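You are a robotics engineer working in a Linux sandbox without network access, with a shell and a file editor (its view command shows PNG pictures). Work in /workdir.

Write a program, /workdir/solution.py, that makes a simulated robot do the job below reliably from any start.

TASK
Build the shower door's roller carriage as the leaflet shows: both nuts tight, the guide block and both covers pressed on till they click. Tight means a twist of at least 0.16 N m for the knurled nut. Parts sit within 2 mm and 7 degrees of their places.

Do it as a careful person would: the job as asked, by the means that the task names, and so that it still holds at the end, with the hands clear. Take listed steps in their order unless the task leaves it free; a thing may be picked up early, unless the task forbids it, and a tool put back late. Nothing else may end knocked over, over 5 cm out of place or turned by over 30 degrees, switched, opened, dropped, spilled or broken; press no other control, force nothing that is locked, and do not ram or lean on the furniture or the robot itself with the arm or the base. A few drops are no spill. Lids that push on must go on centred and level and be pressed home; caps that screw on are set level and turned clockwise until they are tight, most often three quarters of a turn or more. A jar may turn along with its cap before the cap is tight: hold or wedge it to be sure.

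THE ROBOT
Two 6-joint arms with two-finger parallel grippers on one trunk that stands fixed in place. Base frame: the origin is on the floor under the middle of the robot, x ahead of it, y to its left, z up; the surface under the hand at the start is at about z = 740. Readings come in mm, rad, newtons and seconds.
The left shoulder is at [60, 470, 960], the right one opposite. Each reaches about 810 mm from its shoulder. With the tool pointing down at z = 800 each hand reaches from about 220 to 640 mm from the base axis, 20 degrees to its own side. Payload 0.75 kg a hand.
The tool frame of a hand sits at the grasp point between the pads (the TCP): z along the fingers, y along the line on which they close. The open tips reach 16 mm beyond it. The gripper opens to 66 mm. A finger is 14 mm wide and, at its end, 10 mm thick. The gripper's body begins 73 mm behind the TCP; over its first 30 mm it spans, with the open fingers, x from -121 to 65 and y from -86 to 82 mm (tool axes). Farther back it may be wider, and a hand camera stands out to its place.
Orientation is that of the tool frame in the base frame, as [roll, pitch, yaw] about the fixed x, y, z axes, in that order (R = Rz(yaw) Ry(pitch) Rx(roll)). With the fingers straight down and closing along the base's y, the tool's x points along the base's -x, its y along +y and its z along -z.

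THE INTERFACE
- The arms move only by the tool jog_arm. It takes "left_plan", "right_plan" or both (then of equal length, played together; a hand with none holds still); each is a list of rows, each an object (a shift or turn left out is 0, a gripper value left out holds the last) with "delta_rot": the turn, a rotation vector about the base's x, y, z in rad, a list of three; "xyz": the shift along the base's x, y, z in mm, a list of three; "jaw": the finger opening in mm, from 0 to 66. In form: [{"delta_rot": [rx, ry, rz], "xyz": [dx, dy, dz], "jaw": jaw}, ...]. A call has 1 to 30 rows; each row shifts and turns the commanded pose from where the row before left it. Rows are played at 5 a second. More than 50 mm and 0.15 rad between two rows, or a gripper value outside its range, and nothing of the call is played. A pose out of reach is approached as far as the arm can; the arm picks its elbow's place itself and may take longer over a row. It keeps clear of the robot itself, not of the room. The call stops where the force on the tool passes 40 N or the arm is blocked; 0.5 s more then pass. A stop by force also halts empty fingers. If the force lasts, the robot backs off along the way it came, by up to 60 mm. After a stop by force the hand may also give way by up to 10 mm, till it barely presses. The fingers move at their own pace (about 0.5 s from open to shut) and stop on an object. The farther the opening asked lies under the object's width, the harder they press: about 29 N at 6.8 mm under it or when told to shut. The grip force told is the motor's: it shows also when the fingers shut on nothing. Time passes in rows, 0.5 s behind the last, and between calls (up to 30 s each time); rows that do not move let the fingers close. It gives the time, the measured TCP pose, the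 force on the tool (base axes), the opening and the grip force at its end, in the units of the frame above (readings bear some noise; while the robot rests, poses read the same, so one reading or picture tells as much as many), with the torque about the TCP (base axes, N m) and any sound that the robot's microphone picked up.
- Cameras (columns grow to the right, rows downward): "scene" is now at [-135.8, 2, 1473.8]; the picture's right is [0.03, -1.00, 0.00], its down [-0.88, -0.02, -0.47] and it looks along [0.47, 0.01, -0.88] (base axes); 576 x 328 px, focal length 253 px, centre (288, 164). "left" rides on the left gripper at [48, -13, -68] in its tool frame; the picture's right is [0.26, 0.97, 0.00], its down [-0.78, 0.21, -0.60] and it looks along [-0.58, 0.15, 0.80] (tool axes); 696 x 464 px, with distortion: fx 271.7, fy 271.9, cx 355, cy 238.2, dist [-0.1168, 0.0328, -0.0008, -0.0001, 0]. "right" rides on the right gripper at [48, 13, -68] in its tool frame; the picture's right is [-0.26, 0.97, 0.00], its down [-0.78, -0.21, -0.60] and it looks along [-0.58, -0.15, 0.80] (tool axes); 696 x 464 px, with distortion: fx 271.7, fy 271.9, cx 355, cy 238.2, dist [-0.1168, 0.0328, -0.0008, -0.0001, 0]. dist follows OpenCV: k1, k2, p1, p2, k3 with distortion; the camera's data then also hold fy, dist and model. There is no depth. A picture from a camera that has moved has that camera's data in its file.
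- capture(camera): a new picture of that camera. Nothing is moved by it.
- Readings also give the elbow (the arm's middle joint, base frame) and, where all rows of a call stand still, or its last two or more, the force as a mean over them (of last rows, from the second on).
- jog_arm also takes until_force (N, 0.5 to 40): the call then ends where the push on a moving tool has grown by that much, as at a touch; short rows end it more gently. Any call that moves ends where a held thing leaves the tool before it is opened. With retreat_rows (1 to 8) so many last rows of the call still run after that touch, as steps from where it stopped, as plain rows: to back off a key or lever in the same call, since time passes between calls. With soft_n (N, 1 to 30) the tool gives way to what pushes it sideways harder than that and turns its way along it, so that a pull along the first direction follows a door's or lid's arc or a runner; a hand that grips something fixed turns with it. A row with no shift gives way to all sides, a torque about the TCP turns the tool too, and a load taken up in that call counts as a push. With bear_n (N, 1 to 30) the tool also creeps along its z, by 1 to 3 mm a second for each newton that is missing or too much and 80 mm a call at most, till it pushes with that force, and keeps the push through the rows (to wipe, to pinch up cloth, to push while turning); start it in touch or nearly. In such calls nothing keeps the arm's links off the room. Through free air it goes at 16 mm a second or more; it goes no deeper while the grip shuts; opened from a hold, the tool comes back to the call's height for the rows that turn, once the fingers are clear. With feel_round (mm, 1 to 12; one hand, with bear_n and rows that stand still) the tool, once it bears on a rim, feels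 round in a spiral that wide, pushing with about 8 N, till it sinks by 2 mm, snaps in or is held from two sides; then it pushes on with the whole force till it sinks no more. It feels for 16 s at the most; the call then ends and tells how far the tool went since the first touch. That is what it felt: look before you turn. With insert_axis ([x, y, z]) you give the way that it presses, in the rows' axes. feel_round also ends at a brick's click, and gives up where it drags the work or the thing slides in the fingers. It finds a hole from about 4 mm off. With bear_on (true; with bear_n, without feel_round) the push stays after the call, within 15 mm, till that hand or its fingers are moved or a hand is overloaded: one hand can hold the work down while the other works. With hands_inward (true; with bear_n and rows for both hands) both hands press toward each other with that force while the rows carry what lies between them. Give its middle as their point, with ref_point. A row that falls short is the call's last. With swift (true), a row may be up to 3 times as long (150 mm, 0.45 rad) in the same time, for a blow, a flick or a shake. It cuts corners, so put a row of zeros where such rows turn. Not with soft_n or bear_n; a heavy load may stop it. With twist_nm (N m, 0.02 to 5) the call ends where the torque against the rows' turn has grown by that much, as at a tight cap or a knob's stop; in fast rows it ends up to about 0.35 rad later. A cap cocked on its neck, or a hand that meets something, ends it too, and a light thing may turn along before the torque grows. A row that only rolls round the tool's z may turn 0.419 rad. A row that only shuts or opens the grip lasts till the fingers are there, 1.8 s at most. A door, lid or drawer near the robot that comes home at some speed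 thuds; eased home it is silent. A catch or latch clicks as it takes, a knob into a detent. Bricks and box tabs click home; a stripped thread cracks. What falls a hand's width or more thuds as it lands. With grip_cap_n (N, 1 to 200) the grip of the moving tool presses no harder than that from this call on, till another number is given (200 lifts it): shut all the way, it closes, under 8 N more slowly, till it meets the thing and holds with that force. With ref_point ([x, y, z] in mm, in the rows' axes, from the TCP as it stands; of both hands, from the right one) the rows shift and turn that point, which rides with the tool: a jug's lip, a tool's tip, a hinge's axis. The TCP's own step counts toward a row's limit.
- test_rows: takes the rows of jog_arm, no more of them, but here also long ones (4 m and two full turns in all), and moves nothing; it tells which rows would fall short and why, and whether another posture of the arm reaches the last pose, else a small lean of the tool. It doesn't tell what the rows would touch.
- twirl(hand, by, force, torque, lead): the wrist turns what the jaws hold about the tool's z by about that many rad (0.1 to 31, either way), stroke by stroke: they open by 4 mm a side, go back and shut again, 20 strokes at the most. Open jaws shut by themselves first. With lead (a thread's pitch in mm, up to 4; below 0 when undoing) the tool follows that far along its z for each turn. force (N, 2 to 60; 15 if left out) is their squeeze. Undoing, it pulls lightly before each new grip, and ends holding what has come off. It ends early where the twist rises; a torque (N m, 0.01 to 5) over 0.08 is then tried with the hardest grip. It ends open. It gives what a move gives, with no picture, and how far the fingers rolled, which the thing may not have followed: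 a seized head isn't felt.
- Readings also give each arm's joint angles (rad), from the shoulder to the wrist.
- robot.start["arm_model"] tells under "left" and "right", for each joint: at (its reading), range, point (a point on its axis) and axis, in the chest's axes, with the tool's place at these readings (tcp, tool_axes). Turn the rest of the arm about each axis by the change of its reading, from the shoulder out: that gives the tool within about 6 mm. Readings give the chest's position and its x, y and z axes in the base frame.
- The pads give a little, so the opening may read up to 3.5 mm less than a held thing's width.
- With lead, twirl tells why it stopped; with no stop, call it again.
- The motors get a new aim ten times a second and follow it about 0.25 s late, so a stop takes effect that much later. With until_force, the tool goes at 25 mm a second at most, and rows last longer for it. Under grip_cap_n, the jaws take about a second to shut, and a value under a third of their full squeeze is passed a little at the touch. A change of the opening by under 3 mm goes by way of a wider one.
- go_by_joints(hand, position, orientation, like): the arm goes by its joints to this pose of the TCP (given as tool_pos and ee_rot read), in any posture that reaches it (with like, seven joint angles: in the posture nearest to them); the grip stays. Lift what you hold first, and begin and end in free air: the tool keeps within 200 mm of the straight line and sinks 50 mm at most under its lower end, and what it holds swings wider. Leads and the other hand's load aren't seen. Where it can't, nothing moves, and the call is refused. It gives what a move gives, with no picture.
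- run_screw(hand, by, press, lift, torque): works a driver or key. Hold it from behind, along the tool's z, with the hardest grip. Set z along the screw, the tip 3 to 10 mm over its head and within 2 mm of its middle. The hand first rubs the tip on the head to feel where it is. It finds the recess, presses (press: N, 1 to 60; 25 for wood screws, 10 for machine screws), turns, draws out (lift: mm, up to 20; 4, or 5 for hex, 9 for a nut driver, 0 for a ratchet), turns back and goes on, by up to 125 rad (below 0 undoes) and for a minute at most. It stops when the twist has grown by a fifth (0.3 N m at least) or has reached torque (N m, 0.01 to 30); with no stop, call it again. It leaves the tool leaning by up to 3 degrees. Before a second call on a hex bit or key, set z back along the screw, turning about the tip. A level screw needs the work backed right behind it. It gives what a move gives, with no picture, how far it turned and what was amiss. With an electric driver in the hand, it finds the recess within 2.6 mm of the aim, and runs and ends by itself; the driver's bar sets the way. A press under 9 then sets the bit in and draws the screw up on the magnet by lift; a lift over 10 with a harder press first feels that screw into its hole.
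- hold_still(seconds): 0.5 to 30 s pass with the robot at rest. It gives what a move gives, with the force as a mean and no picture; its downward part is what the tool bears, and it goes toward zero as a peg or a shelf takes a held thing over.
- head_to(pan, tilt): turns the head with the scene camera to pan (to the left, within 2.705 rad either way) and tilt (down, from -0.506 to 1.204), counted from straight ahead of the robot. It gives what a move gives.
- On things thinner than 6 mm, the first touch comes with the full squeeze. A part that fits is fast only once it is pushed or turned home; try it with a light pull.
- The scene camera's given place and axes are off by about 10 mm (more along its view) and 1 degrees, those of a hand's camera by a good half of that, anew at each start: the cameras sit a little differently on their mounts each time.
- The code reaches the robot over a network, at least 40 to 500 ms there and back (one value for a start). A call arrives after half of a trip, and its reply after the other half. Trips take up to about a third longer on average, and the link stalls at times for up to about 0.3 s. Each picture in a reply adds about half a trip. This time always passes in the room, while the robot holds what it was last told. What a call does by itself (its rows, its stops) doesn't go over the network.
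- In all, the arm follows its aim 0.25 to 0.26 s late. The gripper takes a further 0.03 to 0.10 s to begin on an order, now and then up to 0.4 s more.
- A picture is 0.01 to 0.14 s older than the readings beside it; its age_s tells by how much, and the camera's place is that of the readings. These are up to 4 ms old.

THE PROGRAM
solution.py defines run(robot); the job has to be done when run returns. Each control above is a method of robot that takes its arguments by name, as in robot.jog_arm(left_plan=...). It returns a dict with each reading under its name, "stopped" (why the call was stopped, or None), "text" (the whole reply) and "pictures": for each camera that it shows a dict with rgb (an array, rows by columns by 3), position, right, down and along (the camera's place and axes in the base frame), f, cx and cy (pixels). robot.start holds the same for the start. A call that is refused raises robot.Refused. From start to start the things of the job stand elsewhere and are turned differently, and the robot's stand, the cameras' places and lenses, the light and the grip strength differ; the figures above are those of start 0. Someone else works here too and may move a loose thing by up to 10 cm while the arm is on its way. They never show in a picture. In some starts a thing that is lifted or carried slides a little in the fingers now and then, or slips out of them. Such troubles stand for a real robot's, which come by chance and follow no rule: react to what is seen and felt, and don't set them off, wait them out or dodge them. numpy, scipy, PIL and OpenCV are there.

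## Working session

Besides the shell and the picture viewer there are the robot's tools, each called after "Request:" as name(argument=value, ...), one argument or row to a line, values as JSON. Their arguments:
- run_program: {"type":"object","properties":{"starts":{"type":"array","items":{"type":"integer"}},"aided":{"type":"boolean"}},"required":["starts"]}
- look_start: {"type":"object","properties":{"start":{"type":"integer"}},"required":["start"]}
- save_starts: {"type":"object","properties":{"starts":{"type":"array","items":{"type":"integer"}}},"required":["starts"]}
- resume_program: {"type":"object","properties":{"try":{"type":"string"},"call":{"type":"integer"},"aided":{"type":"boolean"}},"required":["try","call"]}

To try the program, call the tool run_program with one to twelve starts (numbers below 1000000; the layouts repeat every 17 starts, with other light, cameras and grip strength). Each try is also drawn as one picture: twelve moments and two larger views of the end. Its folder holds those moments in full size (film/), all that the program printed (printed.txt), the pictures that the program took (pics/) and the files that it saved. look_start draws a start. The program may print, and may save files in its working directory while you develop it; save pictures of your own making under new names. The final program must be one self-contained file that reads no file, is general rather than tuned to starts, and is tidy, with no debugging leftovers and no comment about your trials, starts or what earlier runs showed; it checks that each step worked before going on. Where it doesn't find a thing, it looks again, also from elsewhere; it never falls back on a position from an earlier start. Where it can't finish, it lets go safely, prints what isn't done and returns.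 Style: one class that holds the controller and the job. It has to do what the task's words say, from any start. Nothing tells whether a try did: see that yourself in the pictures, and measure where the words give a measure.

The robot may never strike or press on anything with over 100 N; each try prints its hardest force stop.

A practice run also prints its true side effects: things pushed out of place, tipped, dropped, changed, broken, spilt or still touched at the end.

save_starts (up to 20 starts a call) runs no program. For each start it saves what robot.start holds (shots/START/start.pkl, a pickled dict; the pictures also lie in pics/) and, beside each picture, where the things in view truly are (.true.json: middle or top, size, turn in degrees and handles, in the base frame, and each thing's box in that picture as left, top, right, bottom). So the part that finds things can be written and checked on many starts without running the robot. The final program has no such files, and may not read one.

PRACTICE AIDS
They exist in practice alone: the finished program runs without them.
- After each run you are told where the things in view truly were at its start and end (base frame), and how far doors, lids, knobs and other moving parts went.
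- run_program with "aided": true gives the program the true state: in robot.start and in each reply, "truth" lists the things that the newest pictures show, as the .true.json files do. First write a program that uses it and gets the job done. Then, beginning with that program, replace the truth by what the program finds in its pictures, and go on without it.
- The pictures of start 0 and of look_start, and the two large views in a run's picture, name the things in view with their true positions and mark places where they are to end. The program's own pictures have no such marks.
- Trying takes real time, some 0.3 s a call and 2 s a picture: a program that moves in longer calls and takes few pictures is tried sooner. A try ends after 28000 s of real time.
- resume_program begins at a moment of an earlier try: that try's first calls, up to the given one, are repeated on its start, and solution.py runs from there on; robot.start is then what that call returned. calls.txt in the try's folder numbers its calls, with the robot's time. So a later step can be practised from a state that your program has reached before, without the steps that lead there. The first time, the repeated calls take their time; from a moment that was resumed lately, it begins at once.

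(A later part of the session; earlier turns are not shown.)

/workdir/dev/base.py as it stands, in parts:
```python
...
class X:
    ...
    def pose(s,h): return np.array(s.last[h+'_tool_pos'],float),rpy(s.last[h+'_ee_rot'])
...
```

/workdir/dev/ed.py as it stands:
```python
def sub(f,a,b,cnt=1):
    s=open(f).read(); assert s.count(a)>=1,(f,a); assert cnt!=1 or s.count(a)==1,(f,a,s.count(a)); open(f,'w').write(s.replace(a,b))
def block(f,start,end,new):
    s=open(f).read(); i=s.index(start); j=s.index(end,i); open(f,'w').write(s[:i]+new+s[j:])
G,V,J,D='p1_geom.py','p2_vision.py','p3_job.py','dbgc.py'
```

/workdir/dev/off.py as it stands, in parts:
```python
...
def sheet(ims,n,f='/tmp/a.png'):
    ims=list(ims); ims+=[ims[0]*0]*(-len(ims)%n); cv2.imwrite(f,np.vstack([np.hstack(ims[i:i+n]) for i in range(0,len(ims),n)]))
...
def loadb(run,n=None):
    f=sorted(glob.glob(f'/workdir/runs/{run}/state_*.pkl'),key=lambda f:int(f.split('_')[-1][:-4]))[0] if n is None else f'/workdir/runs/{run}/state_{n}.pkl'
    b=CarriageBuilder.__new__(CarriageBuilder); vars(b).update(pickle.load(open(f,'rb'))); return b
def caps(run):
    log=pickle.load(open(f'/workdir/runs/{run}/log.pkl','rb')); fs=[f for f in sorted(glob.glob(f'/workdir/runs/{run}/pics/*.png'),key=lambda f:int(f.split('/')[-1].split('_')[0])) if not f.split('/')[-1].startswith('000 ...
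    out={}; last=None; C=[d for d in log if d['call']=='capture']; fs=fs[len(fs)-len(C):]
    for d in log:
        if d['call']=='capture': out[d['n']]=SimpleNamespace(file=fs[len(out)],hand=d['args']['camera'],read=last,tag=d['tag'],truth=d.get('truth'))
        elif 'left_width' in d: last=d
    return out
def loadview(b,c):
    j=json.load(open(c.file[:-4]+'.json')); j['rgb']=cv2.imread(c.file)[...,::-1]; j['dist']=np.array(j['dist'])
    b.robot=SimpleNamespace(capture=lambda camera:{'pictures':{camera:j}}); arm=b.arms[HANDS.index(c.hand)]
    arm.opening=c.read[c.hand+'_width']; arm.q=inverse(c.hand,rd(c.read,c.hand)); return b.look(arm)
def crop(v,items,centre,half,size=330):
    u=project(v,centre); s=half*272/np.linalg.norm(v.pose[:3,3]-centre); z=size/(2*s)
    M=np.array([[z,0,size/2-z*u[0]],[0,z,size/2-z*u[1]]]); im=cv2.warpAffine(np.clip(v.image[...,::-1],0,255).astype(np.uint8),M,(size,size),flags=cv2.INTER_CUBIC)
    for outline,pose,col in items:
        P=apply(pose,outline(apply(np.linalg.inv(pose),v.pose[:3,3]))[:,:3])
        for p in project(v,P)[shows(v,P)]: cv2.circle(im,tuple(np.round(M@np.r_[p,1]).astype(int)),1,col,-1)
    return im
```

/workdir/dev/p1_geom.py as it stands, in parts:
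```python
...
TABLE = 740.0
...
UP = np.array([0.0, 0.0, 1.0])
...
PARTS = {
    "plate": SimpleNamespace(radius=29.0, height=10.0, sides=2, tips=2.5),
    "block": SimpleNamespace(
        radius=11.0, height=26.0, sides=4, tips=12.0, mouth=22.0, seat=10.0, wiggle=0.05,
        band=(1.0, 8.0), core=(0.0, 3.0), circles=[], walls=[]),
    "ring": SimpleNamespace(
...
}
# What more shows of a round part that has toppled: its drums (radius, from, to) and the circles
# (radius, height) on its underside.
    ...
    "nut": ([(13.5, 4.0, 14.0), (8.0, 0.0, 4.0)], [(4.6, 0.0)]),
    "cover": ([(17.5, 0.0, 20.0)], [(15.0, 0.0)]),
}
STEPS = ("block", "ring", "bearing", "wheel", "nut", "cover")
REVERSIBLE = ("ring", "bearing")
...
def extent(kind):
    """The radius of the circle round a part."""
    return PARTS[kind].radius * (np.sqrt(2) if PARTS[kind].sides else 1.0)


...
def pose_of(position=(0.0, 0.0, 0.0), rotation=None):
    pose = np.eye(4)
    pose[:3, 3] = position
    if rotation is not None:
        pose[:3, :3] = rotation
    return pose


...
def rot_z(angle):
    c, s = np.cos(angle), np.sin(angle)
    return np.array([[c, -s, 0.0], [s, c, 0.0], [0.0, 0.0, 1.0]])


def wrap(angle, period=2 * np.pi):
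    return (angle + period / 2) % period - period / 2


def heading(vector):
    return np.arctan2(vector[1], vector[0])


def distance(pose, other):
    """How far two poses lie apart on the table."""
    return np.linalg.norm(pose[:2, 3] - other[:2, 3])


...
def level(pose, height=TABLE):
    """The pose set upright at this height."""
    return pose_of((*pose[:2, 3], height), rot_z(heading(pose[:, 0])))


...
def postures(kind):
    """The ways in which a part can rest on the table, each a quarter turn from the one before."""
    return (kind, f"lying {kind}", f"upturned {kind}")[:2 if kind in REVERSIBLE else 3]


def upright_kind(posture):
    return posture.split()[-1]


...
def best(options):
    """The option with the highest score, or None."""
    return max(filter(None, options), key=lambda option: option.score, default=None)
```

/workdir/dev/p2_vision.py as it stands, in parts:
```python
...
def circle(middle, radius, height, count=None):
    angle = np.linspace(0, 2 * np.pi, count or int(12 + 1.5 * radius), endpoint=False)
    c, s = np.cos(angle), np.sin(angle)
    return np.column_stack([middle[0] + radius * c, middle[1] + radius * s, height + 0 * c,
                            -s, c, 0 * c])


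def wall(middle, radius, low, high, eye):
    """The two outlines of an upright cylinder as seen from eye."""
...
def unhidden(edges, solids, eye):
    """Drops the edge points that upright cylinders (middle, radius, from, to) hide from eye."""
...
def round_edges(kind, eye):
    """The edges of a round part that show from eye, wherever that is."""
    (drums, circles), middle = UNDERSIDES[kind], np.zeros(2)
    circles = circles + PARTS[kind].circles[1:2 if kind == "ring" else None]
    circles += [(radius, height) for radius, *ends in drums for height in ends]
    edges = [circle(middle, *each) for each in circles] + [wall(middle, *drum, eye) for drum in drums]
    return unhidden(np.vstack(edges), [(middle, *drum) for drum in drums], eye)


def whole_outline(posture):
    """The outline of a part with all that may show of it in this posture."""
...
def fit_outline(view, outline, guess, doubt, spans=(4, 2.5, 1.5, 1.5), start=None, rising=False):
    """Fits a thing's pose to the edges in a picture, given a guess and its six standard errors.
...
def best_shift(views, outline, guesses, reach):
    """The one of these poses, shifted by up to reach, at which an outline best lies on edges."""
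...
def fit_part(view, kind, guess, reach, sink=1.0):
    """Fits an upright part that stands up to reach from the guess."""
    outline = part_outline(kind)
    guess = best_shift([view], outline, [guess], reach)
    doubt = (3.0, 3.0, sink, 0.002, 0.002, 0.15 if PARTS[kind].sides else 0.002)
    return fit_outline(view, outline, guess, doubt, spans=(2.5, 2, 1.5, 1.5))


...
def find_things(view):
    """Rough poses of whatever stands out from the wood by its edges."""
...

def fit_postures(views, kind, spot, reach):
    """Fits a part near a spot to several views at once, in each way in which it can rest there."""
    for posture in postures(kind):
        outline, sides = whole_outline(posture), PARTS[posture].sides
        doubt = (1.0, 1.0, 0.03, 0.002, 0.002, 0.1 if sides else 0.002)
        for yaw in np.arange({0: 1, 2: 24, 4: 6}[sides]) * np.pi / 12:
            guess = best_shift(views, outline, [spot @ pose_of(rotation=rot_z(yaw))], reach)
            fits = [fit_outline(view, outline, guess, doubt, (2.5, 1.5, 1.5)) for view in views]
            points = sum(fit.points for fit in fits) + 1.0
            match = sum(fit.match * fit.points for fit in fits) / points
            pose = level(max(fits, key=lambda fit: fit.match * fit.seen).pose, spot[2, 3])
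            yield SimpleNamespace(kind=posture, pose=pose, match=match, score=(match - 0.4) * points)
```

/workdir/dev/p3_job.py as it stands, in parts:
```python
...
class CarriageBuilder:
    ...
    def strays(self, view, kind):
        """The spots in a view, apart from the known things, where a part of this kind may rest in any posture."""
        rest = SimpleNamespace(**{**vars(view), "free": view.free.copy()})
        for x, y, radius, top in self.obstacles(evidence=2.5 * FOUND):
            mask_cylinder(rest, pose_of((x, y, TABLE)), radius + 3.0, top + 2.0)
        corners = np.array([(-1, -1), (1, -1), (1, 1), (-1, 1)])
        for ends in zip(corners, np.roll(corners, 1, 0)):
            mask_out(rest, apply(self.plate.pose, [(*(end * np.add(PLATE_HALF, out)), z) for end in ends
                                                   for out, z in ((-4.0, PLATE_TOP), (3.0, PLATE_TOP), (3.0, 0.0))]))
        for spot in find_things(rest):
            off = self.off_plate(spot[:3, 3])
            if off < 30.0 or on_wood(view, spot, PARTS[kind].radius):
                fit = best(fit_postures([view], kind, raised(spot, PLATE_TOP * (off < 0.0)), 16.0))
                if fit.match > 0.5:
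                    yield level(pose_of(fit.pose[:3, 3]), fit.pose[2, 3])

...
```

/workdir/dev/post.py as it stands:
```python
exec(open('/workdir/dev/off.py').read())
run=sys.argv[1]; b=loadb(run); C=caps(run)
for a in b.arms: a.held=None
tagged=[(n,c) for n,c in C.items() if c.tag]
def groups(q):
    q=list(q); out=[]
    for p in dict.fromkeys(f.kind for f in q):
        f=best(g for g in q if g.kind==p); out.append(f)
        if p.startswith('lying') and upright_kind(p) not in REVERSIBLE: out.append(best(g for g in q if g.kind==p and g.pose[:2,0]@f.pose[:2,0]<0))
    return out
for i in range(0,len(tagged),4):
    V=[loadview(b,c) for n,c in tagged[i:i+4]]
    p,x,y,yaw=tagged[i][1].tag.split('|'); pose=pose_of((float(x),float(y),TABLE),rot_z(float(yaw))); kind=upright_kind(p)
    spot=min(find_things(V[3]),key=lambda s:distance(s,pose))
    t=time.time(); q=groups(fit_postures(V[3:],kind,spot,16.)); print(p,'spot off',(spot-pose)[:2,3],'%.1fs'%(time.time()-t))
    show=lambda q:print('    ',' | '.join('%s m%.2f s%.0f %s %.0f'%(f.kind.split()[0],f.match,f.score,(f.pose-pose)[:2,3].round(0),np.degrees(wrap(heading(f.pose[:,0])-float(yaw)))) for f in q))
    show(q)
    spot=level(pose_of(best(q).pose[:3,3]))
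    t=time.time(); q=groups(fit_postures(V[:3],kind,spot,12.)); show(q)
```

Request:
run_program(
  starts=[20,39,59],
  aided=true,
)

```text
start 20: the program ran to its end; ended at 100 s after 53 calls; force stops 0; side effects: none; picture: runs/025_start20/film.png
truly, at the start (base frame, mm): carriage plate middle [289.0, 36.0, 768.0], turned 87.0 degrees; spacer ring middle [326.0, -105.0, 745.0], turned 110.0 degrees; ball bearing middle [398.0, 236.0, 747.0], turned -157.0 degrees; grooved wheel middle [486.0, 34.0, 749.0], turned -107.0 degrees; spacer ring middle [246.0, -219.0, 745.0], turned -92.0 degrees; ball bearing middle [504.0, -216.0, 747.0], turned -32.0 degrees; grooved wheel middle [480.0, -304.0, 749.0], turned 86.0 degrees; knurled nut middle [383.0, -99.0, 747.0], turned 11.0 degrees; axle cover middle [388.0, 162.0, 750.0], turned 167.0 degrees; knurled nut middle [341.0, 249.0, 747.0], turned -79.0 degrees; axle cover middle [400.0, -177.0, 750.0], turned -103.0 degrees; guide block middle [501.0, -65.0, 753.0], turned -43.0 degrees
truly, at the end (base frame, mm): carriage plate middle [289.0, 36.0, 768.0], turned 87.0 degrees; spacer ring middle [326.0, -105.0, 745.0], turned 110.0 degrees; ball bearing middle [398.0, 236.0, 747.0], turned -157.0 degrees; grooved wheel middle [486.0, 34.0, 749.0], turned -107.0 degrees; ball bearing middle [504.0, -216.0, 747.0], turned -32.0 degrees; grooved wheel middle [480.0, -304.0, 749.0], turned 86.0 degrees; knurled nut middle [383.0, -99.0, 747.0], turned 11.0 degrees; axle cover middle [388.0, 162.0, 750.0], turned 167.0 degrees; knurled nut middle [341.0, 249.0, 747.0], turned -79.0 degrees; axle cover middle [400.0, -177.0, 750.0], turned -103.0 degrees; guide block middle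 [501.0, -65.0, 753.0], turned -43.0 degrees; leaflet middle [675.0, -136.0, 873.0], turned -95.0 degrees
[53] survey t 99.6 plate [294.57  35.18] 87.4 votes 10.05 [('nut', 346, 248, 0.9), ('bearing', 404, 235, 0.8), ('wheel', 490, 32, 0.9), ('nut', 387, -100, 1.4), ('cover', 465, 41, 0.1), ('cover', 393, 161, 0.3), ('ring', 331, -106, 1.7), ('wheel', 483, -305, 0.8), ('ring', 250, -219, 0.9), ('bearing', 508, -218, 0.8), ('block', 506, -66, 1.7), ('cover', 633, -150, 0.1), ('cover', 669, -325, 0.1), ('cover', 619, -322, 0.2), ('cover', 657, -63, 0.1), ('block', 602, -238, 0.1), ('block', 651, -17, 0.1), ('cover', 405, -178, 0.2)]
Traceback (most recent call last):
  File "solution.py", line 1890, in run
    main(b)
    ~~~~^^^
  File "solution.py", line 1989, in main
    part=min([p for p in real if p.kind==kind],key=lambda p:distance(p.pose,pose_of(SHOULDER[b.nearest_arm(p.pose).hand])))
ValueError: min() iterable argument is empty
calls 53 cpu 35

start 39: the program ran to its end; ended at 839 s after 321 calls; force stops 0; side effects: none; picture: runs/025_start39/film.png
truly, at the start (base frame, mm): carriage plate middle [462.0, 74.0, 768.0], turned -86.0 degrees; spacer ring middle [473.0, 356.0, 745.0], turned 9.0 degrees; ball bearing middle [365.0, 189.0, 747.0], turned 88.0 degrees; grooved wheel middle [601.0, 191.0, 749.0], turned -62.0 degrees; spacer ring middle [572.0, 100.0, 745.0], turned -95.0 degrees; ball bearing middle [433.0, -74.0, 747.0], turned -105.0 degrees; grooved wheel middle [540.0, -207.0, 749.0], turned 93.0 degrees; knurled nut middle [502.0, -267.0, 747.0], turned -179.0 degrees; axle cover middle [429.0, 284.0, 750.0], turned -143.0 degrees; knurled nut middle [359.0, 128.0, 747.0], turned -149.0 degrees; axle cover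 middle [543.0, -59.0, 750.0], turned 2.0 degrees; guide block middle [638.0, -134.0, 753.0], turned -173.0 degrees
truly, at the end (base frame, mm): 
ettle 1 [ 4.36 -0.23  1.1 ] -> [-0.01  0.37  2.08]
[151] shut True [-12.91   0.    34.06] tilt 36.0 w 55.1 g 22.7
[167] checkpoint 
[176] TURN nut -> lying nut left [365.02 128.67] yaw -0.26 lean -0.60 gap 13.9 [375.02  72.  ] yaw 1.57 lean 0.84 gap 13.7 lack 0.13
[178] spot nut True m1.00 s1.00 [ 0.17 -0.09] in tool [-1.1   0.87 61.89]
[178] new parts [('cover', array([438.52, 294.79]), 0.17)]
[181] settle 2 [-1.19  2.8  -4.47] -> [-0.98  1.11 -1.38]
[183] spot nut True m0.88 s1.00 [0.21 0.25] in tool [-1.91  0.47 20.99]
[184] shut True [-1.73  0.   20.97] tilt 32.4 w 26.4 g 25.9
[201] checkpoint 
[201] no plan upturned nut
[210] TURN block -> lying block right [ 642.73 -134.8 ] yaw -0.37 lean 0.84 gap 21.2 [ 423.02 -252.  ] yaw 1.57 lean -0.66 gap 7.2 lack 0.07
[212] spot block True m0.94 s1.00 [0.23 1.06] in tool [17.31  0.74 84.36]
[215] spot block True m0.83 s1.00 [ 0.38 -0.1 ] in tool [12.53  0.24 27.38]
[217] settle 2 [-1.93 -0.32 -0.97] -> [-0.33 -0.11 -1.41]
[218] shut True [14.38  0.   25.91] tilt 43.1 w 21.2 g 24.5
[221] new parts [('wheel', array([ 402.79, -165.26]), 0.19)]
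[235] checkpoint 
[235] TURN lying block -> upturned block right [ 424.75 -249.94] yaw -1.57 lean -0.60 gap 16.7 [ 375.02 -252.  ] yaw -1.57 lean 0.84 gap 4.4 lack 0.13
[237] spot lying block True m0.88 s1.00 [ 1.44 -1.14] in tool [ 0.56  0.36 71.63]
[237] new parts [('block', array([ 427.9 , -252.57]), 0.36)]
[240] spot lying block True m0.79 s1.00 [-0.22  0.07] in tool [ 0.74 -0.26 21.33]
[241] shut True [ 0.61 -0.   21.24] tilt 32.5 w 21.6 g 24.3
[257] checkpoint 
[266] TURN bearing -> lying bearing left [370.25 190.21] yaw 1.31 lean 0.84 gap 12.7 [387.02 228.  ] yaw -1.57 lean -0.66 gap 7.7 lack 0.07
[268] spot bearing True m0.73 s1.00 [2.22 1.02] in tool [ 6.48  1.11 75.08]
[268] new parts [('wheel', array([457.87, 301.84]), 0.12)]
[271] spot bearing True m0.68 s1.00 [1.35 0.36] in tool [ 7.9  -1.13 22.58]
[272] settle 1 [-2.    0.02  0.8 ] -> [ 0.5  -0.71  1.3 ]
[273] shut True [ 9.71  0.   20.86] tilt 43.3 w 28.5 g 26.2
[290] checkpoint 
[298] TURN ring -> lying ring left [479.28 356.68] yaw 0.00 lean -0.60 gap 16.7 [519.02 276.  ] yaw 1.57 lean 0.84 gap 11.4 lack 0.13
[300] spot ring True m0.75 s1.00 [ 0.98 -0.43] in tool [-1.56 -1.25 52.72]
[300] new parts [('cover', array([426.72, 346.34]), 0.18)]
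[303] spot ring True m0.42 s1.00 [-0.16  0.26] in tool [ 0.41  0.14 20.5 ]
[304] shut True [-0.45 -0.   20.31] tilt 32.5 w 18.9 g 25.0
[321] checkpoint 
calls 321 cpu 58

start 59: the program ran to its end; ended at 818 s after 340 calls; force stops 0; side effects: none; picture: runs/025_start59/film.png
truly, at the start (base frame, mm): carriage plate middle [475.0, 91.0, 768.0], turned 177.0 degrees; spacer ring middle [592.0, 189.0, 745.0], turned 155.0 degrees; ball bearing middle [417.0, -68.0, 747.0], turned -8.0 degrees; grooved wheel middle [505.0, 192.0, 749.0], turned 109.0 degrees; spacer ring middle [420.0, -6.0, 745.0], turned 168.0 degrees; ball bearing middle [540.0, -273.0, 747.0], turned 120.0 degrees; grooved wheel middle [443.0, -186.0, 749.0], turned 110.0 degrees; knurled nut middle [481.0, -56.0, 747.0], turned 50.0 degrees; axle cover middle [646.0, 126.0, 750.0], turned 21.0 degrees; knurled nut middle [330.0, 8.0, 747.0], turned -66.0 degrees; axle cover middle [339.0, 199.0, 750.0], turned -95.0 degrees; guide block middle [570.0, -90.0, 753.0], turned -176.0 degrees
truly, at the end (base frame, mm): 
0 s1.00 [0.54 0.3 ] in tool [ 6.25  7.17 52.76]
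[179] spot nut True m0.95 s1.00 [0.17 0.25] in tool [ 0.55  1.34 20.12]
[180] settle 1 [-0.77 -1.09 -2.48] -> [-1.06 -0.8  -1.08]
[181] shut True [-1.12  0.   21.79] tilt 32.2 w 26.5 g 28.7
[197] checkpoint 
[197] TURN lying nut -> upturned nut right [ 342.2  -107.72] yaw -1.57 lean -0.60 gap 19.0 [ 354.04 -144.  ] yaw 1.31 lean 0.84 gap 11.4 lack 0.13
[199] spot lying nut True m0.47 s1.00 [-6.8  -1.85] in tool [ 4.62 -5.4  79.54]
[199] new parts [('nut', array([ 336.1 , -114.63]), 0.15)]
[202] spot lying nut True m0.56 s1.00 [ 1.81 -1.1 ] in tool [-2.14  0.41 20.91]
[203] settle 1 [-1.48  0.47 -0.39] -> [-0.48 -0.54 -0.6 ]
[204] shut True [-0.04  0.   22.  ] tilt 31.8 w 26.3 g 28.5
[222] checkpoint 
[230] TURN block -> lying block right [571.31 -94.75] yaw -2.10 lean -0.66 gap 15.9 [ 438.04 -144.  ] yaw 1.57 lean 0.84 gap 11.4 lack 0.07
[232] spot block True m0.98 s1.00 [0.08 0.62] in tool [-5.23  1.72 76.32]
[235] spot block True m0.94 s1.00 [0.35 0.13] in tool [-9.54 -3.08 31.15]
[236] settle 1 [2.43 0.7  4.61] -> [0.84 0.12 0.63]
[237] shut True [-6.48 -0.   28.16] tilt 35.2 w 21.1 g 27.8
[255] checkpoint 
[255] TURN lying block -> upturned block right [ 438.92 -143.25] yaw 1.57 lean -0.60 gap 14.9 [ 474.04 -156.  ] yaw 1.57 lean 0.84 gap 10.5 lack 0.13
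[257] spot lying block True m0.83 s1.00 [-0.68 -0.19] in tool [ 1.25  1.47 71.44]
[257] new parts [('block', array([ 437.06, -142.12]), 0.42)]
[259] settle 1 [0.99 2.49 1.95] -> [0.77 1.   1.86]
[261] spot lying block True m0.68 s1.00 [0.35 0.47] in tool [ 0.3   0.14 21.78]
[262] shut True [ 0.18  0.   21.33] tilt 32.5 w 21.2 g 27.2
[279] checkpoint 
[287] TURN bearing -> lying bearing right [ 539.76 -278.11] yaw -1.31 lean -0.60 gap 18.0 [ 354.04 -300.  ] yaw -1.57 lean 0.84 gap 14.7 lack 0.13
[289] spot bearing True m0.85 s1.00 [0.74 0.28] in tool [-1.11 -1.15 63.21]
[289] new parts [('wheel', array([ 437.98, -275.62]), 0.34)]
[292] spot bearing True m0.81 s1.00 [ 0.68 -0.18] in tool [-0.42  1.17 21.99]
[293] shut True [-0.84  0.   21.03] tilt 32.4 w 28.2 g 28.1
[309] checkpoint 
[317] TURN ring -> lying ring right [421.67 -10.05] yaw 1.83 lean -0.60 gap 16.7 [342.04 -60.  ] yaw -1.57 lean 0.84 gap 11.4 lack 0.13
[319] spot ring True m0.75 s1.00 [-0.01  0.16] in tool [-0.1   1.17 59.65]
[322] spot ring True m0.64 s1.00 [ 0.04 -0.57] in tool [ 0.69  0.49 20.91]
[323] shut True [ 0.81  0.   20.83] tilt 32.2 w 18.2 g 25.2
[340] checkpoint 
calls 340 cpu 62
```

```bash
cd /workdir/dev; export OMP_NUM_THREADS=1
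grep -h -E "survey|TURN|no plan|failed|LOST|STOP|False" ../runs/025_start39/printed.txt ../runs/025_start59/printed.txt | cut -c1-420
cat > /tmp/t.py <<'E'
exec(open('/workdir/dev/off.py').read())
ims=[]
for run in ('025_start39','025_start59'):
  b=loadb(run); C=caps(run)
  for a in b.arms: a.held=None
  tagged=[(n,c) for n,c in C.items() if c.tag and 'cover' in c.tag]
  for i,(n,c) in enumerate(tagged):
    if i%4==3: continue
    p,x,y,yaw=c.tag.split('|'); pose=pose_of((float(x),float(y),TABLE),rot_z(float(yaw)))
    v=loadview(b,c)
    f=fit_part(v,p,pose,8.0,0.03)
    ctr=f.pose[:3,3]+PARTS[p].height/2*UP; h=extent(p)*1.1+8
    ims+=[crop(v,[],ctr,h,215),crop(v,[(whole_outline(p),f.pose,(0,0,255))],ctr,h,215)]
sheet(ims,6,'/tmp/a.png')
E
python3 /tmp/t.py
```

```text
[53] survey t 115.5 plate [467.44  74.87] -86.4 votes 10.09 [('cover', 244, 346, 0.1), ('nut', 365, 128, 1.5), ('bearing', 370, 190, 1.1), ('cover', 435, 285, 0.7), ('ring', 479, 356, 1.6), ('wheel', 606, 190, 1.2), ('ring', 577, 100, 1.6), ('block', 642, -134, 1.2), ('cover', 548, -59, 1.5), ('bearing', 438, -74, 1.5), ('cover', 255, 149, 0.2), ('nut', 506, -266, 1.5), ('ring', 532, -229, 0.1), ('wheel', 544, -206, 
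[62] TURN cover -> lying cover left [435.28 285.26] yaw 0.26 lean -0.66 gap 14.0 [411.02 264.  ] yaw 1.57 lean 0.84 gap 8.7 lack 0.07
[86] TURN lying cover -> upturned cover left [412.16 262.54] yaw 1.58 lean -0.66 gap 13.5 [435.02 288.  ] yaw -1.83 lean 0.84 gap 11.4 lack 0.07
[119] TURN wheel -> lying wheel right [ 544.58 -206.84] yaw -1.05 lean 0.84 gap 11.0 [ 459.02 -192.  ] yaw 1.57 lean -0.66 gap 23.8 lack 0.07
[144] TURN lying wheel -> upturned wheel right [ 462.64 -191.72] yaw -1.56 lean -0.66 gap 23.8 [ 399.02 -168.  ] yaw -1.31 lean 0.84 gap 11.4 lack 0.07
[176] TURN nut -> lying nut left [365.02 128.67] yaw -0.26 lean -0.60 gap 13.9 [375.02  72.  ] yaw 1.57 lean 0.84 gap 13.7 lack 0.13
[201] no plan upturned nut
[210] TURN block -> lying block right [ 642.73 -134.8 ] yaw -0.37 lean 0.84 gap 21.2 [ 423.02 -252.  ] yaw 1.57 lean -0.66 gap 7.2 lack 0.07
[235] TURN lying block -> upturned block right [ 424.75 -249.94] yaw -1.57 lean -0.60 gap 16.7 [ 375.02 -252.  ] yaw -1.57 lean 0.84 gap 4.4 lack 0.13
[266] TURN bearing -> lying bearing left [370.25 190.21] yaw 1.31 lean 0.84 gap 12.7 [387.02 228.  ] yaw -1.57 lean -0.66 gap 7.7 lack 0.07
[298] TURN ring -> lying ring left [479.28 356.68] yaw 0.00 lean -0.60 gap 16.7 [519.02 276.  ] yaw 1.57 lean 0.84 gap 11.4 lack 0.13
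[53] survey t 103.7 plate [477.47  85.91] 176.9 votes 9.69 [('ring', 324, 205, 0.1), ('ring', 281, 393, 0.1), ('cover', 650, 120, 1.0), ('ring', 595, 183, 1.6), ('wheel', 508, 186, 1.3), ('block', 571, -94, 1.7), ('wheel', 442, -189, 1.5), ('nut', 332, 4, 1.1), ('cover', 342, 195, 0.4), ('ring', 421, -10, 1.0), ('bearing', 417, -71, 1.3), ('cover', 257, 142, 0.2), ('ring', 524, -281, 0.1), ('nut', 481, -60, 1.6), ('b
[62] TURN cover -> lying cover left [342.   195.75] yaw -0.52 lean -0.66 gap 14.0 [366.04 216.  ] yaw -1.57 lean 0.84 gap 14.9 lack 0.07
[85] TURN lying cover -> upturned cover left [366.92 215.42] yaw -1.57 lean -0.66 gap 13.5 [378.04 252.  ] yaw -1.31 lean 0.84 gap 11.4 lack 0.07
[117] TURN wheel -> lying wheel right [ 442.76 -189.21] yaw -0.79 lean -0.60 gap 16.3 [ 474.04 -216.  ] yaw 1.57 lean 0.84 gap 11.7 lack 0.13
[140] TURN lying wheel -> upturned wheel right [ 476.03 -215.25] yaw 1.57 lean -0.66 gap 14.8 [ 438.04 -276.  ] yaw 1.31 lean 0.84 gap 7.6 lack 0.07
[173] TURN nut -> lying nut right [332.04   4.4 ] yaw -1.83 lean -0.60 gap 19.0 [ 342.04 -108.  ] yaw -1.57 lean 0.84 gap 13.7 lack 0.13
[197] TURN lying nut -> upturned nut right [ 342.2  -107.72] yaw -1.57 lean -0.60 gap 19.0 [ 354.04 -144.  ] yaw 1.31 lean 0.84 gap 11.4 lack 0.13
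[230] TURN block -> lying block right [571.31 -94.75] yaw -2.10 lean -0.66 gap 15.9 [ 438.04 -144.  ] yaw 1.57 lean 0.84 gap 11.4 lack 0.07
[255] TURN lying block -> upturned block right [ 438.92 -143.25] yaw 1.57 lean -0.60 gap 14.9 [ 474.04 -156.  ] yaw 1.57 lean 0.84 gap 10.5 lack 0.13
[287] TURN bearing -> lying bearing right [ 539.76 -278.11] yaw -1.31 lean -0.60 gap 18.0 [ 354.04 -300.  ] yaw -1.57 lean 0.84 gap 14.7 lack 0.13
[317] TURN ring -> lying ring right [421.67 -10.05] yaw 1.83 lean -0.60 gap 16.7 [342.04 -60.  ] yaw -1.57 lean 0.84 gap 11.4 lack 0.13
```

View /tmp/a.png

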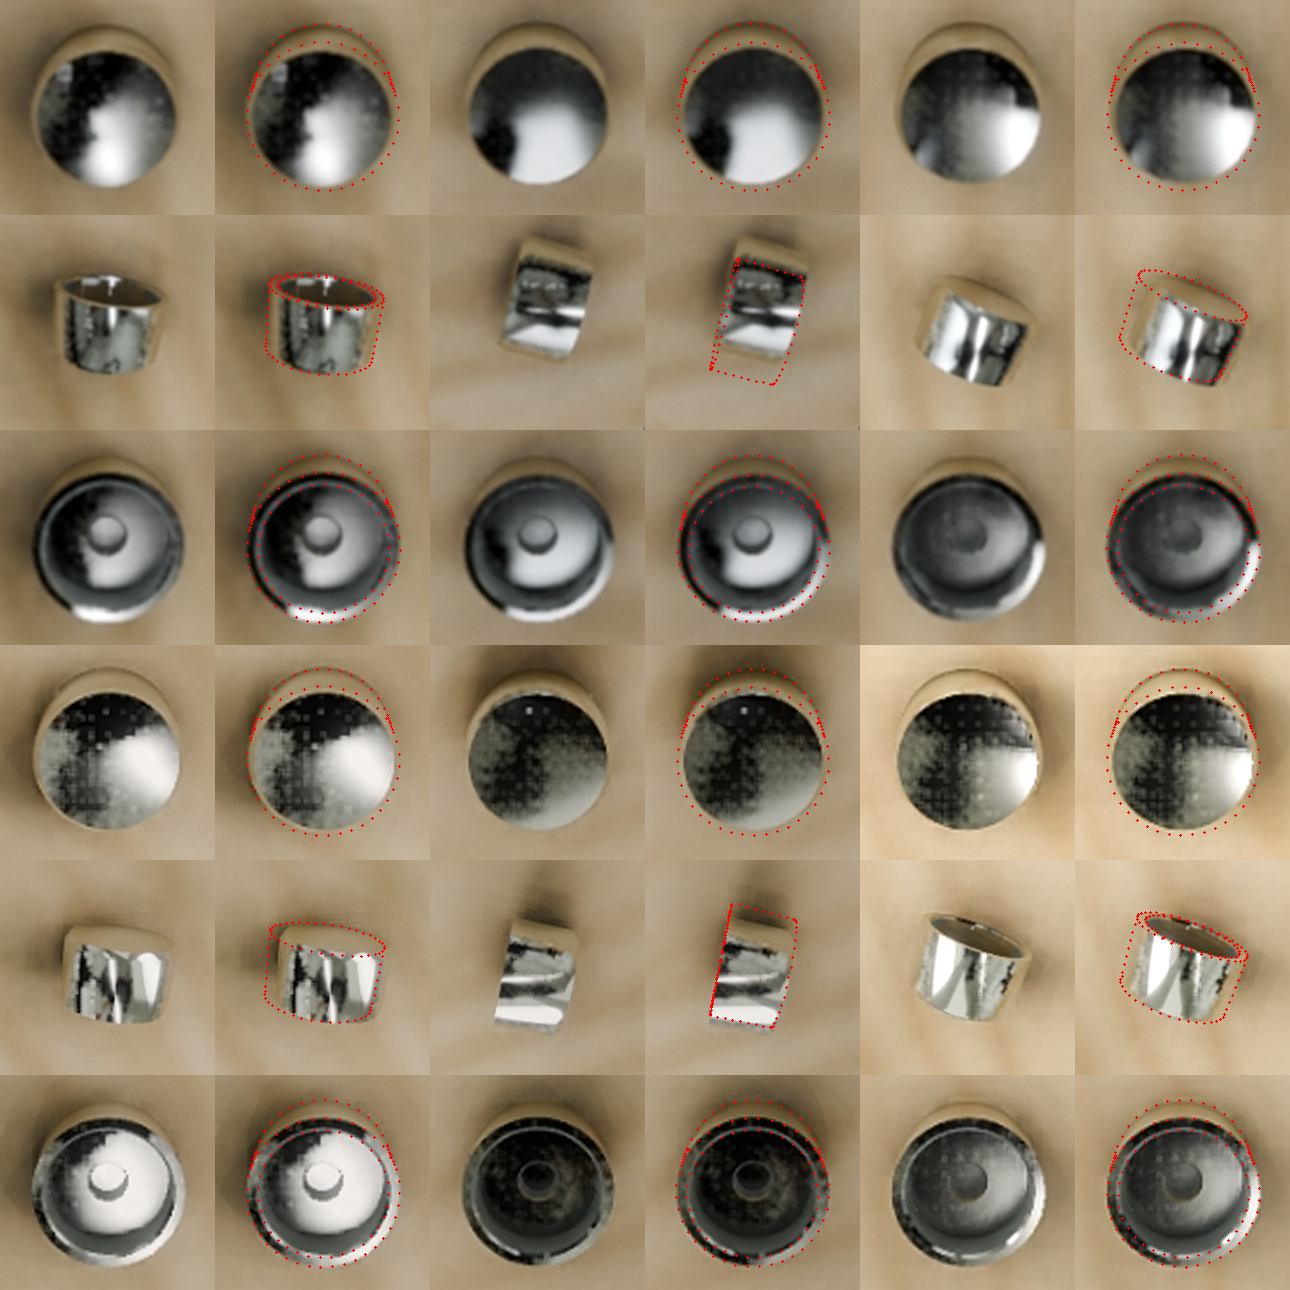

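```bash
cd /workdir/dev; export OMP_NUM_THREADS=1
python3 - <<'E'
from ed import *
sub(G,'''"cover": ([(17.5, 0.0, 20.0)], [(15.0, 0.0)]),''','''"cover": ([(17.5, 0.0, 19.0)], [(15.0, 0.0)]),''')
E
(python3 post.py 025_start39 > /tmp/p39.txt &  python3 post.py 025_start59 > /tmp/p59.txt; wait); paste -d'\n' /dev/null /tmp/p39.txt | grep -v '^$' | awk 'NR%3!=2'; echo; awk 'NR%3!=2' /tmp/p59.txt
```

```text
cover spot off [-1.3  -5.27] 0.9s
     cover m0.49 s17 [-1. -2.] 0 | lying m0.34 s-15 [-2. -1.] -89 | lying m0.32 s-20 [-2.  3.] 161 | upturned m0.38 s-8 [1. 1.] -0
lying cover spot off [-3.7   1.42] 0.8s
     cover m0.29 s-23 [ 1. -1.] 120 | lying m0.58 s43 [-3.  1.] -0 | lying m0.38 s-6 [3. 0.] 177 | upturned m0.24 s-49 [-0. -2.] 120
upturned cover spot off [-0.9   1.62] 0.8s
     cover m0.89 s99 [1. 0.] 131 | lying m0.42 s4 [-0.  3.] -48 | lying m0.39 s-3 [0. 3.] 129 | upturned m0.72 s97 [1. 1.] 131
wheel spot off [2.56 0.76] 1.1s
     wheel m0.90 s172 [1. 0.] -0 | lying m0.15 s-64 [ 2. -1.] 16 | lying m0.13 s-67 [ 4. -0.] -166 | upturned m0.61 s75 [ 1. -0.] 0
lying wheel spot off [-18.23 -12.11] 1.1s
     wheel m0.16 s-81 [-4. -1.] -125 | lying m0.50 s36 [-4. -2.] -3 | lying m0.35 s-19 [-4. -3.] 176 | upturned m0.15 s-87 [-7. -0.] -125
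upturned wheel spot off [4.1 2.7] 1.2s
     wheel m0.70 s103 [2. 0.] 33 | lying m0.21 s-58 [ 1. -0.] 65 | lying m0.21 s-60 [ 1. -0.] -115 | upturned m0.80 s142 [2. 0.] 33
nut spot off [-9.    2.18] 1.0s
     nut m0.89 s109 [ 1. -0.] -0 | lying m0.37 s-9 [-2. -4.] 60 | lying m0.35 s-14 [4. 0.] 179 | upturned m0.38 s-5 [ 1. -1.] 0
lying nut spot off [-8.6  -2.04] 1.0s
     nut m0.35 s-10 [-4. -5.] 142 | lying m0.67 s80 [-2. -2.] 1 | lying m0.51 s36 [-4. -4.] 172 | upturned m0.40 s-1 [-2. -5.] 142
block spot off [-7.17 -6.22] 1.4s
     block m0.78 s93 [1. 0.] -90 | lying m0.52 s29 [3. 1.] 91 | lying m0.44 s11 [2. 2.] -2 | upturned m0.61 s66 [1. 0.] -90
lying block spot off [-10.3  -9.1] 1.2s
     block m0.62 s51 [1. 1.] -90 | lying m0.89 s123 [ 1. -1.] -0 | lying m0.82 s115 [ 1. -1.] 179 | upturned m0.47 s22 [1. 1.] -90
upturned block spot off [-2.5 -3. ] 1.2s
     block m0.84 s92 [-0.  1.] 89 | lying m0.64 s55 [-0. -1.] -92 | lying m0.53 s31 [-0. -1.] 87 | upturned m0.92 s145 [0. 1.] 90
bearing spot off [-6.8  1. ] 1.2s
     bearing m0.90 s200 [ 0. -0.] -0 | lying m0.37 s-12 [1. 0.] 103
lying bearing spot off [-6.2   0.34] 1.3s
     bearing m0.30 s-39 [1. 0.] 126 | lying m0.49 s38 [-0. -0.] -178
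ring spot off [-4.58 -0.01] 0.7s
     ring m0.84 s89 [ 1. -0.] -0 | lying m0.43 s7 [ 1. -1.] -167
lying ring spot off [-2.61 -0.93] 0.8s
     ring m0.29 s-23 [ 0. -3.] 113 | lying m0.75 s72 [ 1. -1.] -180

cover spot off [-8.5   0.32] 0.9s
     cover m0.44 s9 [1. 1.] 0 | lying m0.42 s5 [-1.  1.] 58 | lying m0.38 s-5 [0. 3.] 150 | upturned m0.40 s-1 [-0.  0.] -0
lying cover spot off [-0.4  -5.25] 0.8s
     cover m0.25 s-30 [14. -3.] -51 | lying m0.49 s26 [ 7. -4.] -4 | lying m0.45 s12 [ 6. -6.] 177 | upturned m0.32 s-24 [ 9. -7.] -51
upturned cover spot off [-2.6  -0.29] 0.8s
     cover m0.86 s92 [-0. -0.] 110 | lying m0.44 s12 [-2. -4.] 49 | lying m0.44 s10 [0. 2.] 140 | upturned m0.80 s121 [-0. -1.] 110
wheel spot off [1.31 2.45] 1.1s
     wheel m0.89 s168 [0. 0.] -0 | lying m0.15 s-67 [3. 2.] -163 | lying m0.11 s-74 [1. 3.] 13 | upturned m0.63 s83 [ 1. -0.] 0
lying wheel spot off [-17.71 -14.66] 1.1s
     wheel m0.18 s-75 [-6. -9.] 58 | lying m0.65 s91 [-6. -8.] -0 | lying m0.54 s50 [-6. -8.] 180 | upturned m0.18 s-79 [-5. -8.] 58
upturned wheel spot off [0.69 6.  ] 1.2s
     wheel m0.72 s110 [-2.  1.] -102 | lying m0.19 s-53 [1. 0.] -90 | lying m0.21 s-60 [-2.  2.] 3 | upturned m0.81 s144 [-1.  1.] -102
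nut spot off [-12.     1.11] 1.0s
     nut m0.93 s116 [-1. -1.] 0 | lying m0.40 s-1 [-7.  1.] -13 | lying m0.35 s-15 [-2. -4.] 78 | upturned m0.38 s-8 [ 0. -1.] 0
lying nut spot off [-16.2   -8.18] 1.0s
     nut m0.37 s-7 [-13.  -5.] -142 | lying m0.76 s108 [-9. -7.] -2 | lying m0.63 s76 [-12.  -4.] 177 | upturned m0.39 s-5 [-9. -9.] -142
upturned nut spot off [-9.6 -5.4] 1.0s
     nut m0.58 s40 [-1.  0.] -123 | lying m0.43 s11 [ 1. -0.] 84 | lying m0.41 s2 [-3. -7.] -31 | upturned m0.60 s71 [-0. -1.] -123
block spot off [-8.26 -5.39] 1.3s
     block m0.86 s112 [-0.  0.] -3 | lying m0.51 s31 [-0.  3.] -93 | lying m0.48 s23 [2. 1.] 102 | upturned m0.66 s84 [-0.  0.] -3
lying block spot off [-12.    -5.67] 1.3s
     block m0.63 s48 [-1. -0.] 89 | lying m0.82 s97 [-1. -0.] -0 | lying m0.77 s86 [-0.  1.] 180 | upturned m0.47 s19 [-1. -0.] 89
upturned block spot off [-5.17 -3.38] 1.2s
     block m0.88 s110 [-1. -1.] -90 | lying m0.61 s52 [-2. -3.] 91 | lying m0.59 s43 [-3. -1.] -93 | upturned m0.92 s154 [-1. -1.] -90
bearing spot off [-6.47 -3.4 ] 1.3s
     bearing m0.81 s162 [1. 0.] 0 | lying m0.44 s16 [-1.  5.] 103
lying bearing spot off [-6.  -3.8] 1.2s
     bearing m0.31 s-36 [-1. -2.] -120 | lying m0.70 s124 [-2.  2.] 0
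ring spot off [-4.71 -2.38] 0.7s
     ring m0.79 s80 [-0.  0.] 0 | lying m0.39 s-2 [ 1. -0.] 32
lying ring spot off [-3.9   3.27] 0.7s
     ring m0.40 s-1 [1. 6.] -146 | lying m0.86 s95 [1. 6.] -2
```

```bash
cd /workdir/dev; export OMP_NUM_THREADS=1
python3 - <<'E'
from ed import *
block(G,"# What more shows of a round part","STEPS = (",'''# What more shows of a round part that has toppled: its drums (radius, from, to) and circles.
UNDERSIDES = {
    "ring": ([(9.7, 0.0, 10.0)], [(5.5, 0.0)]),
    "bearing": ([(14.35, 0.0, 14.0)], [(14.35, 0.0), (12.25, 0.0), (9.05, 0.0), (5.67, 0.0)]),
    "wheel": ([(27.8, 0.0, 3.0), (23.5, 3.0, 15.0), (27.8, 15.0, 18.0)],
              [(27.8, 15.0), (27.8, 3.0), (27.8, 0.0), (14.8, 0.0)]),
    "nut": ([(8.0, 0.0, 4.0), (13.5, 4.0, 14.0)], [(13.5, 4.0), (8.0, 4.0), (8.0, 0.0), (4.6, 0.0)]),
    "cover": ([(17.5, 0.0, 19.0)], [(17.5, 0.0), (15.0, 0.0)]),
}
''')
block(V,"    circles = circles + PARTS[kind].circles[1:2","    return unhidden(np.vstack(edges), [(middle",'''    edges = [circle(middle, *each) for each in PARTS[kind].circles + circles]
    edges += [wall(middle, *drum, eye) for drum in drums]
''')
sub(V,'''def fit_postures(views, kind, spot, reach):
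    """Fits a part near a spot to several views at once, in each way in which it can rest there."""
    for posture in postures(kind):''','''def fit_postures(views, choice, spot, reach):
    """Fits parts in these postures, turned all ways, to what several views show near a spot."""
    for posture in choice:''')
sub(J,"fit_postures([view], kind, raised","fit_postures([view], postures(kind), raised")
E
cat > post.py <<'E'
exec(open('/workdir/dev/off.py').read())
for run in sys.argv[2:]:
  b=loadb(run); C=caps(run)
  for a in b.arms: a.held=None
  tagged=[(n,c) for n,c in C.items() if c.tag]
  def groups(q):
    q=list(q); out=[]
    for p in dict.fromkeys(f.kind for f in q):
        f=best(g for g in q if g.kind==p); out.append(f)
        if p.startswith('lying') and upright_kind(p) not in REVERSIBLE: out.append(best(g for g in q if g.kind==p and g.pose[:2,0]@f.pose[:2,0]<0))
    return out
  for i in range(0,len(tagged),4):
    p,x,y,yaw=tagged[i][1].tag.split('|'); pose=pose_of((float(x),float(y),TABLE),rot_z(float(yaw))); kind=upright_kind(p)
    import re
    if not re.search(sys.argv[1],p): continue
    V=[loadview(b,c) for n,c in tagged[i:i+4]]
    spot=min(find_things(V[3]),key=lambda s:distance(s,pose))
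    q=groups(fit_postures(V[3:],postures(kind),spot,16.)); f=best(q); print('%-16s far: %s m%.2f s%.0f'%(p,f.kind.split()[0],f.match,f.score),end='  ')
    show=lambda q:print('    ',' | '.join('%s m%.2f s%.0f'%(f.kind.split()[0],f.match,f.score)+(' %.0f'%np.degrees(wrap(heading(f.pose[:,0])-float(yaw))))*f.kind.startswith('lying') for f in q),end='')
    spot=level(pose_of(f.pose[:3,3]))
    q=groups(fit_postures(V[:3],postures(kind),spot,12.)); show(q)
    f=best(fit_postures(V[:3],[k for k in STEPS if k!=kind],spot,12.)); print('   other',f.kind,'%.0f'%f.score)
E
(python3 post.py 'cover|wheel|lying' 025_start39 > /tmp/p39.txt &  python3 post.py 'cover|wheel|lying' 025_start59 024_start12 > /tmp/p59.txt; wait); cat /tmp/p39.txt /tmp/p59.txt
```

```text
cover            far: cover m0.76 s24       cover m0.69 s58 | lying m0.34 s-14 103 | lying m0.34 s-15 -88 | upturned m0.38 s-4   other ring 6
lying cover      far: lying m0.43 s3       cover m0.32 s-16 | lying m0.63 s55 -0 | lying m0.53 s36 180 | upturned m0.31 s-23   other nut 19
upturned cover   far: upturned m0.80 s34       cover m0.58 s35 | lying m0.41 s2 56 | lying m0.39 s-3 162 | upturned m0.74 s86   other nut 29
wheel            far: wheel m0.91 s82       wheel m0.89 s220 | lying m0.12 s-139 107 | lying m0.12 s-140 -74 | upturned m0.67 s127   other nut -36
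lying wheel      far: lying m0.41 s1       wheel m0.14 s-116 | lying m0.38 s-9 -2 | lying m0.35 s-30 177 | upturned m0.14 s-122   other block -15
upturned wheel   far: upturned m0.78 s63       wheel m0.74 s155 | lying m0.19 s-112 -41 | lying m0.17 s-127 -160 | upturned m0.79 s183   other block -6
lying nut        far: lying m0.54 s19       nut m0.35 s-10 | lying m0.67 s80 1 | lying m0.51 s36 172 | upturned m0.40 s-1   other ring 23
lying block      far: lying m0.96 s60       block m0.62 s51 | lying m0.89 s123 -0 | lying m0.82 s115 179 | upturned m0.47 s22   other cover -18
lying bearing    far: lying m0.64 s33       bearing m0.33 s-30 | lying m0.53 s55 3   other nut 2
lying ring       far: lying m0.79 s27       ring m0.29 s-23 | lying m0.75 s72 -180   other block -41
cover            far: upturned m0.60 s17       cover m0.80 s79 | lying m0.41 s3 -134 | lying m0.40 s1 75 | upturned m0.45 s12   other bearing 34
lying cover      far: lying m0.59 s20       cover m0.32 s-15 | lying m0.46 s14 -174 | lying m0.45 s12 7 | upturned m0.36 s-9   other block 17
upturned cover   far: upturned m0.87 s40       cover m0.62 s43 | lying m0.46 s16 64 | lying m0.42 s6 -160 | upturned m0.85 s113   other nut 46
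wheel            far: wheel m0.94 s87       wheel m0.88 s213 | lying m0.16 s-123 -76 | lying m0.15 s-124 104 | upturned m0.69 s134   other block -18
lying wheel      far: lying m0.76 s71       wheel m0.16 s-106 | lying m0.58 s99 -0 | lying m0.50 s55 180 | upturned m0.14 s-118   other cover -25
upturned wheel   far: upturned m0.87 s77       wheel m0.76 s163 | lying m0.20 s-101 -177 | lying m0.19 s-103 3 | upturned m0.82 s196   other block 0
lying nut        far: lying m0.77 s43       nut m0.37 s-7 | lying m0.76 s108 -2 | lying m0.63 s76 177 | upturned m0.39 s-5   other ring 14
lying block      far: lying m0.96 s60       block m0.63 s48 | lying m0.82 s97 -0 | lying m0.77 s86 180 | upturned m0.47 s19   other nut 1
lying bearing    far: lying m0.80 s58       bearing m0.31 s-37 | lying m0.70 s123 1   other ring -4
lying ring       far: lying m0.77 s26       ring m0.40 s-1 | lying m0.86 s95 -2   other block -27
lying block      far: lying m0.95 s59       block m0.64 s50 | lying m0.90 s115 0 | lying m0.82 s98 -180 | upturned m0.47 s21   other ring -26
lying ring       far: lying m0.90 s35       ring m0.26 s-28 | lying m0.81 s85 0   other block -30
lying bearing    far: lying m0.62 s30       bearing m0.26 s-55 | lying m0.69 s120 176   other ring -7
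lying wheel      far: lying m0.73 s66       wheel m0.12 s-127 | lying m0.48 s46 -1 | lying m0.41 s5 180 | upturned m0.12 s-129   other ring -35
upturned wheel   far: upturned m0.79 s65       wheel m0.72 s143 | lying m0.14 s-125 105 | lying m0.12 s-132 -74 | upturned m0.82 s191   other block -8
lying nut        far: lying m0.73 s30       nut m0.40 s-1 | lying m0.69 s85 2 | lying m0.44 s13 -172 | upturned m0.36 s-15   other ring 9
```

```bash
cd /workdir/dev; export OMP_NUM_THREADS=1
cat > /tmp/t.py <<'E'
exec(open('/workdir/dev/off.py').read())
ims=[]
for run in ('025_start39','025_start59'):
  b=loadb(run); C=caps(run)
  for a in b.arms: a.held=None
  tagged=[(n,c) for n,c in C.items() if c.tag and 'lying wheel' in c.tag]
  p,x,y,yaw=tagged[0][1].tag.split('|'); pose=pose_of((float(x),float(y),TABLE),rot_z(float(yaw)))
  V=[loadview(b,c) for n,c in tagged[:3]]
  g=best_shift(V,whole_outline(p),[pose],12.)
  for v in V:
    f=fit_outline(v,whole_outline(p),g,(1,1,.03,.002,.002,.1),(2.5,1.5,1.5)); print(f.match)
    ctr=f.pose[:3,3]+PARTS[p].height/2*UP; h=extent(p)*1.1+3
    ims+=[crop(v,[],ctr,h,400),crop(v,[(whole_outline(p),f.pose,(0,0,255))],ctr,h,400)]
sheet(ims[0:6:2]+ims[1:6:2]+ims[7::2],3,'/tmp/a.png')
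E
python3 /tmp/t.py
```

```text
0.6944444444444444
0.521505376344086
0.42245989304812837
0.5401069518716578
0.581151832460733
0.6775956284153005
```

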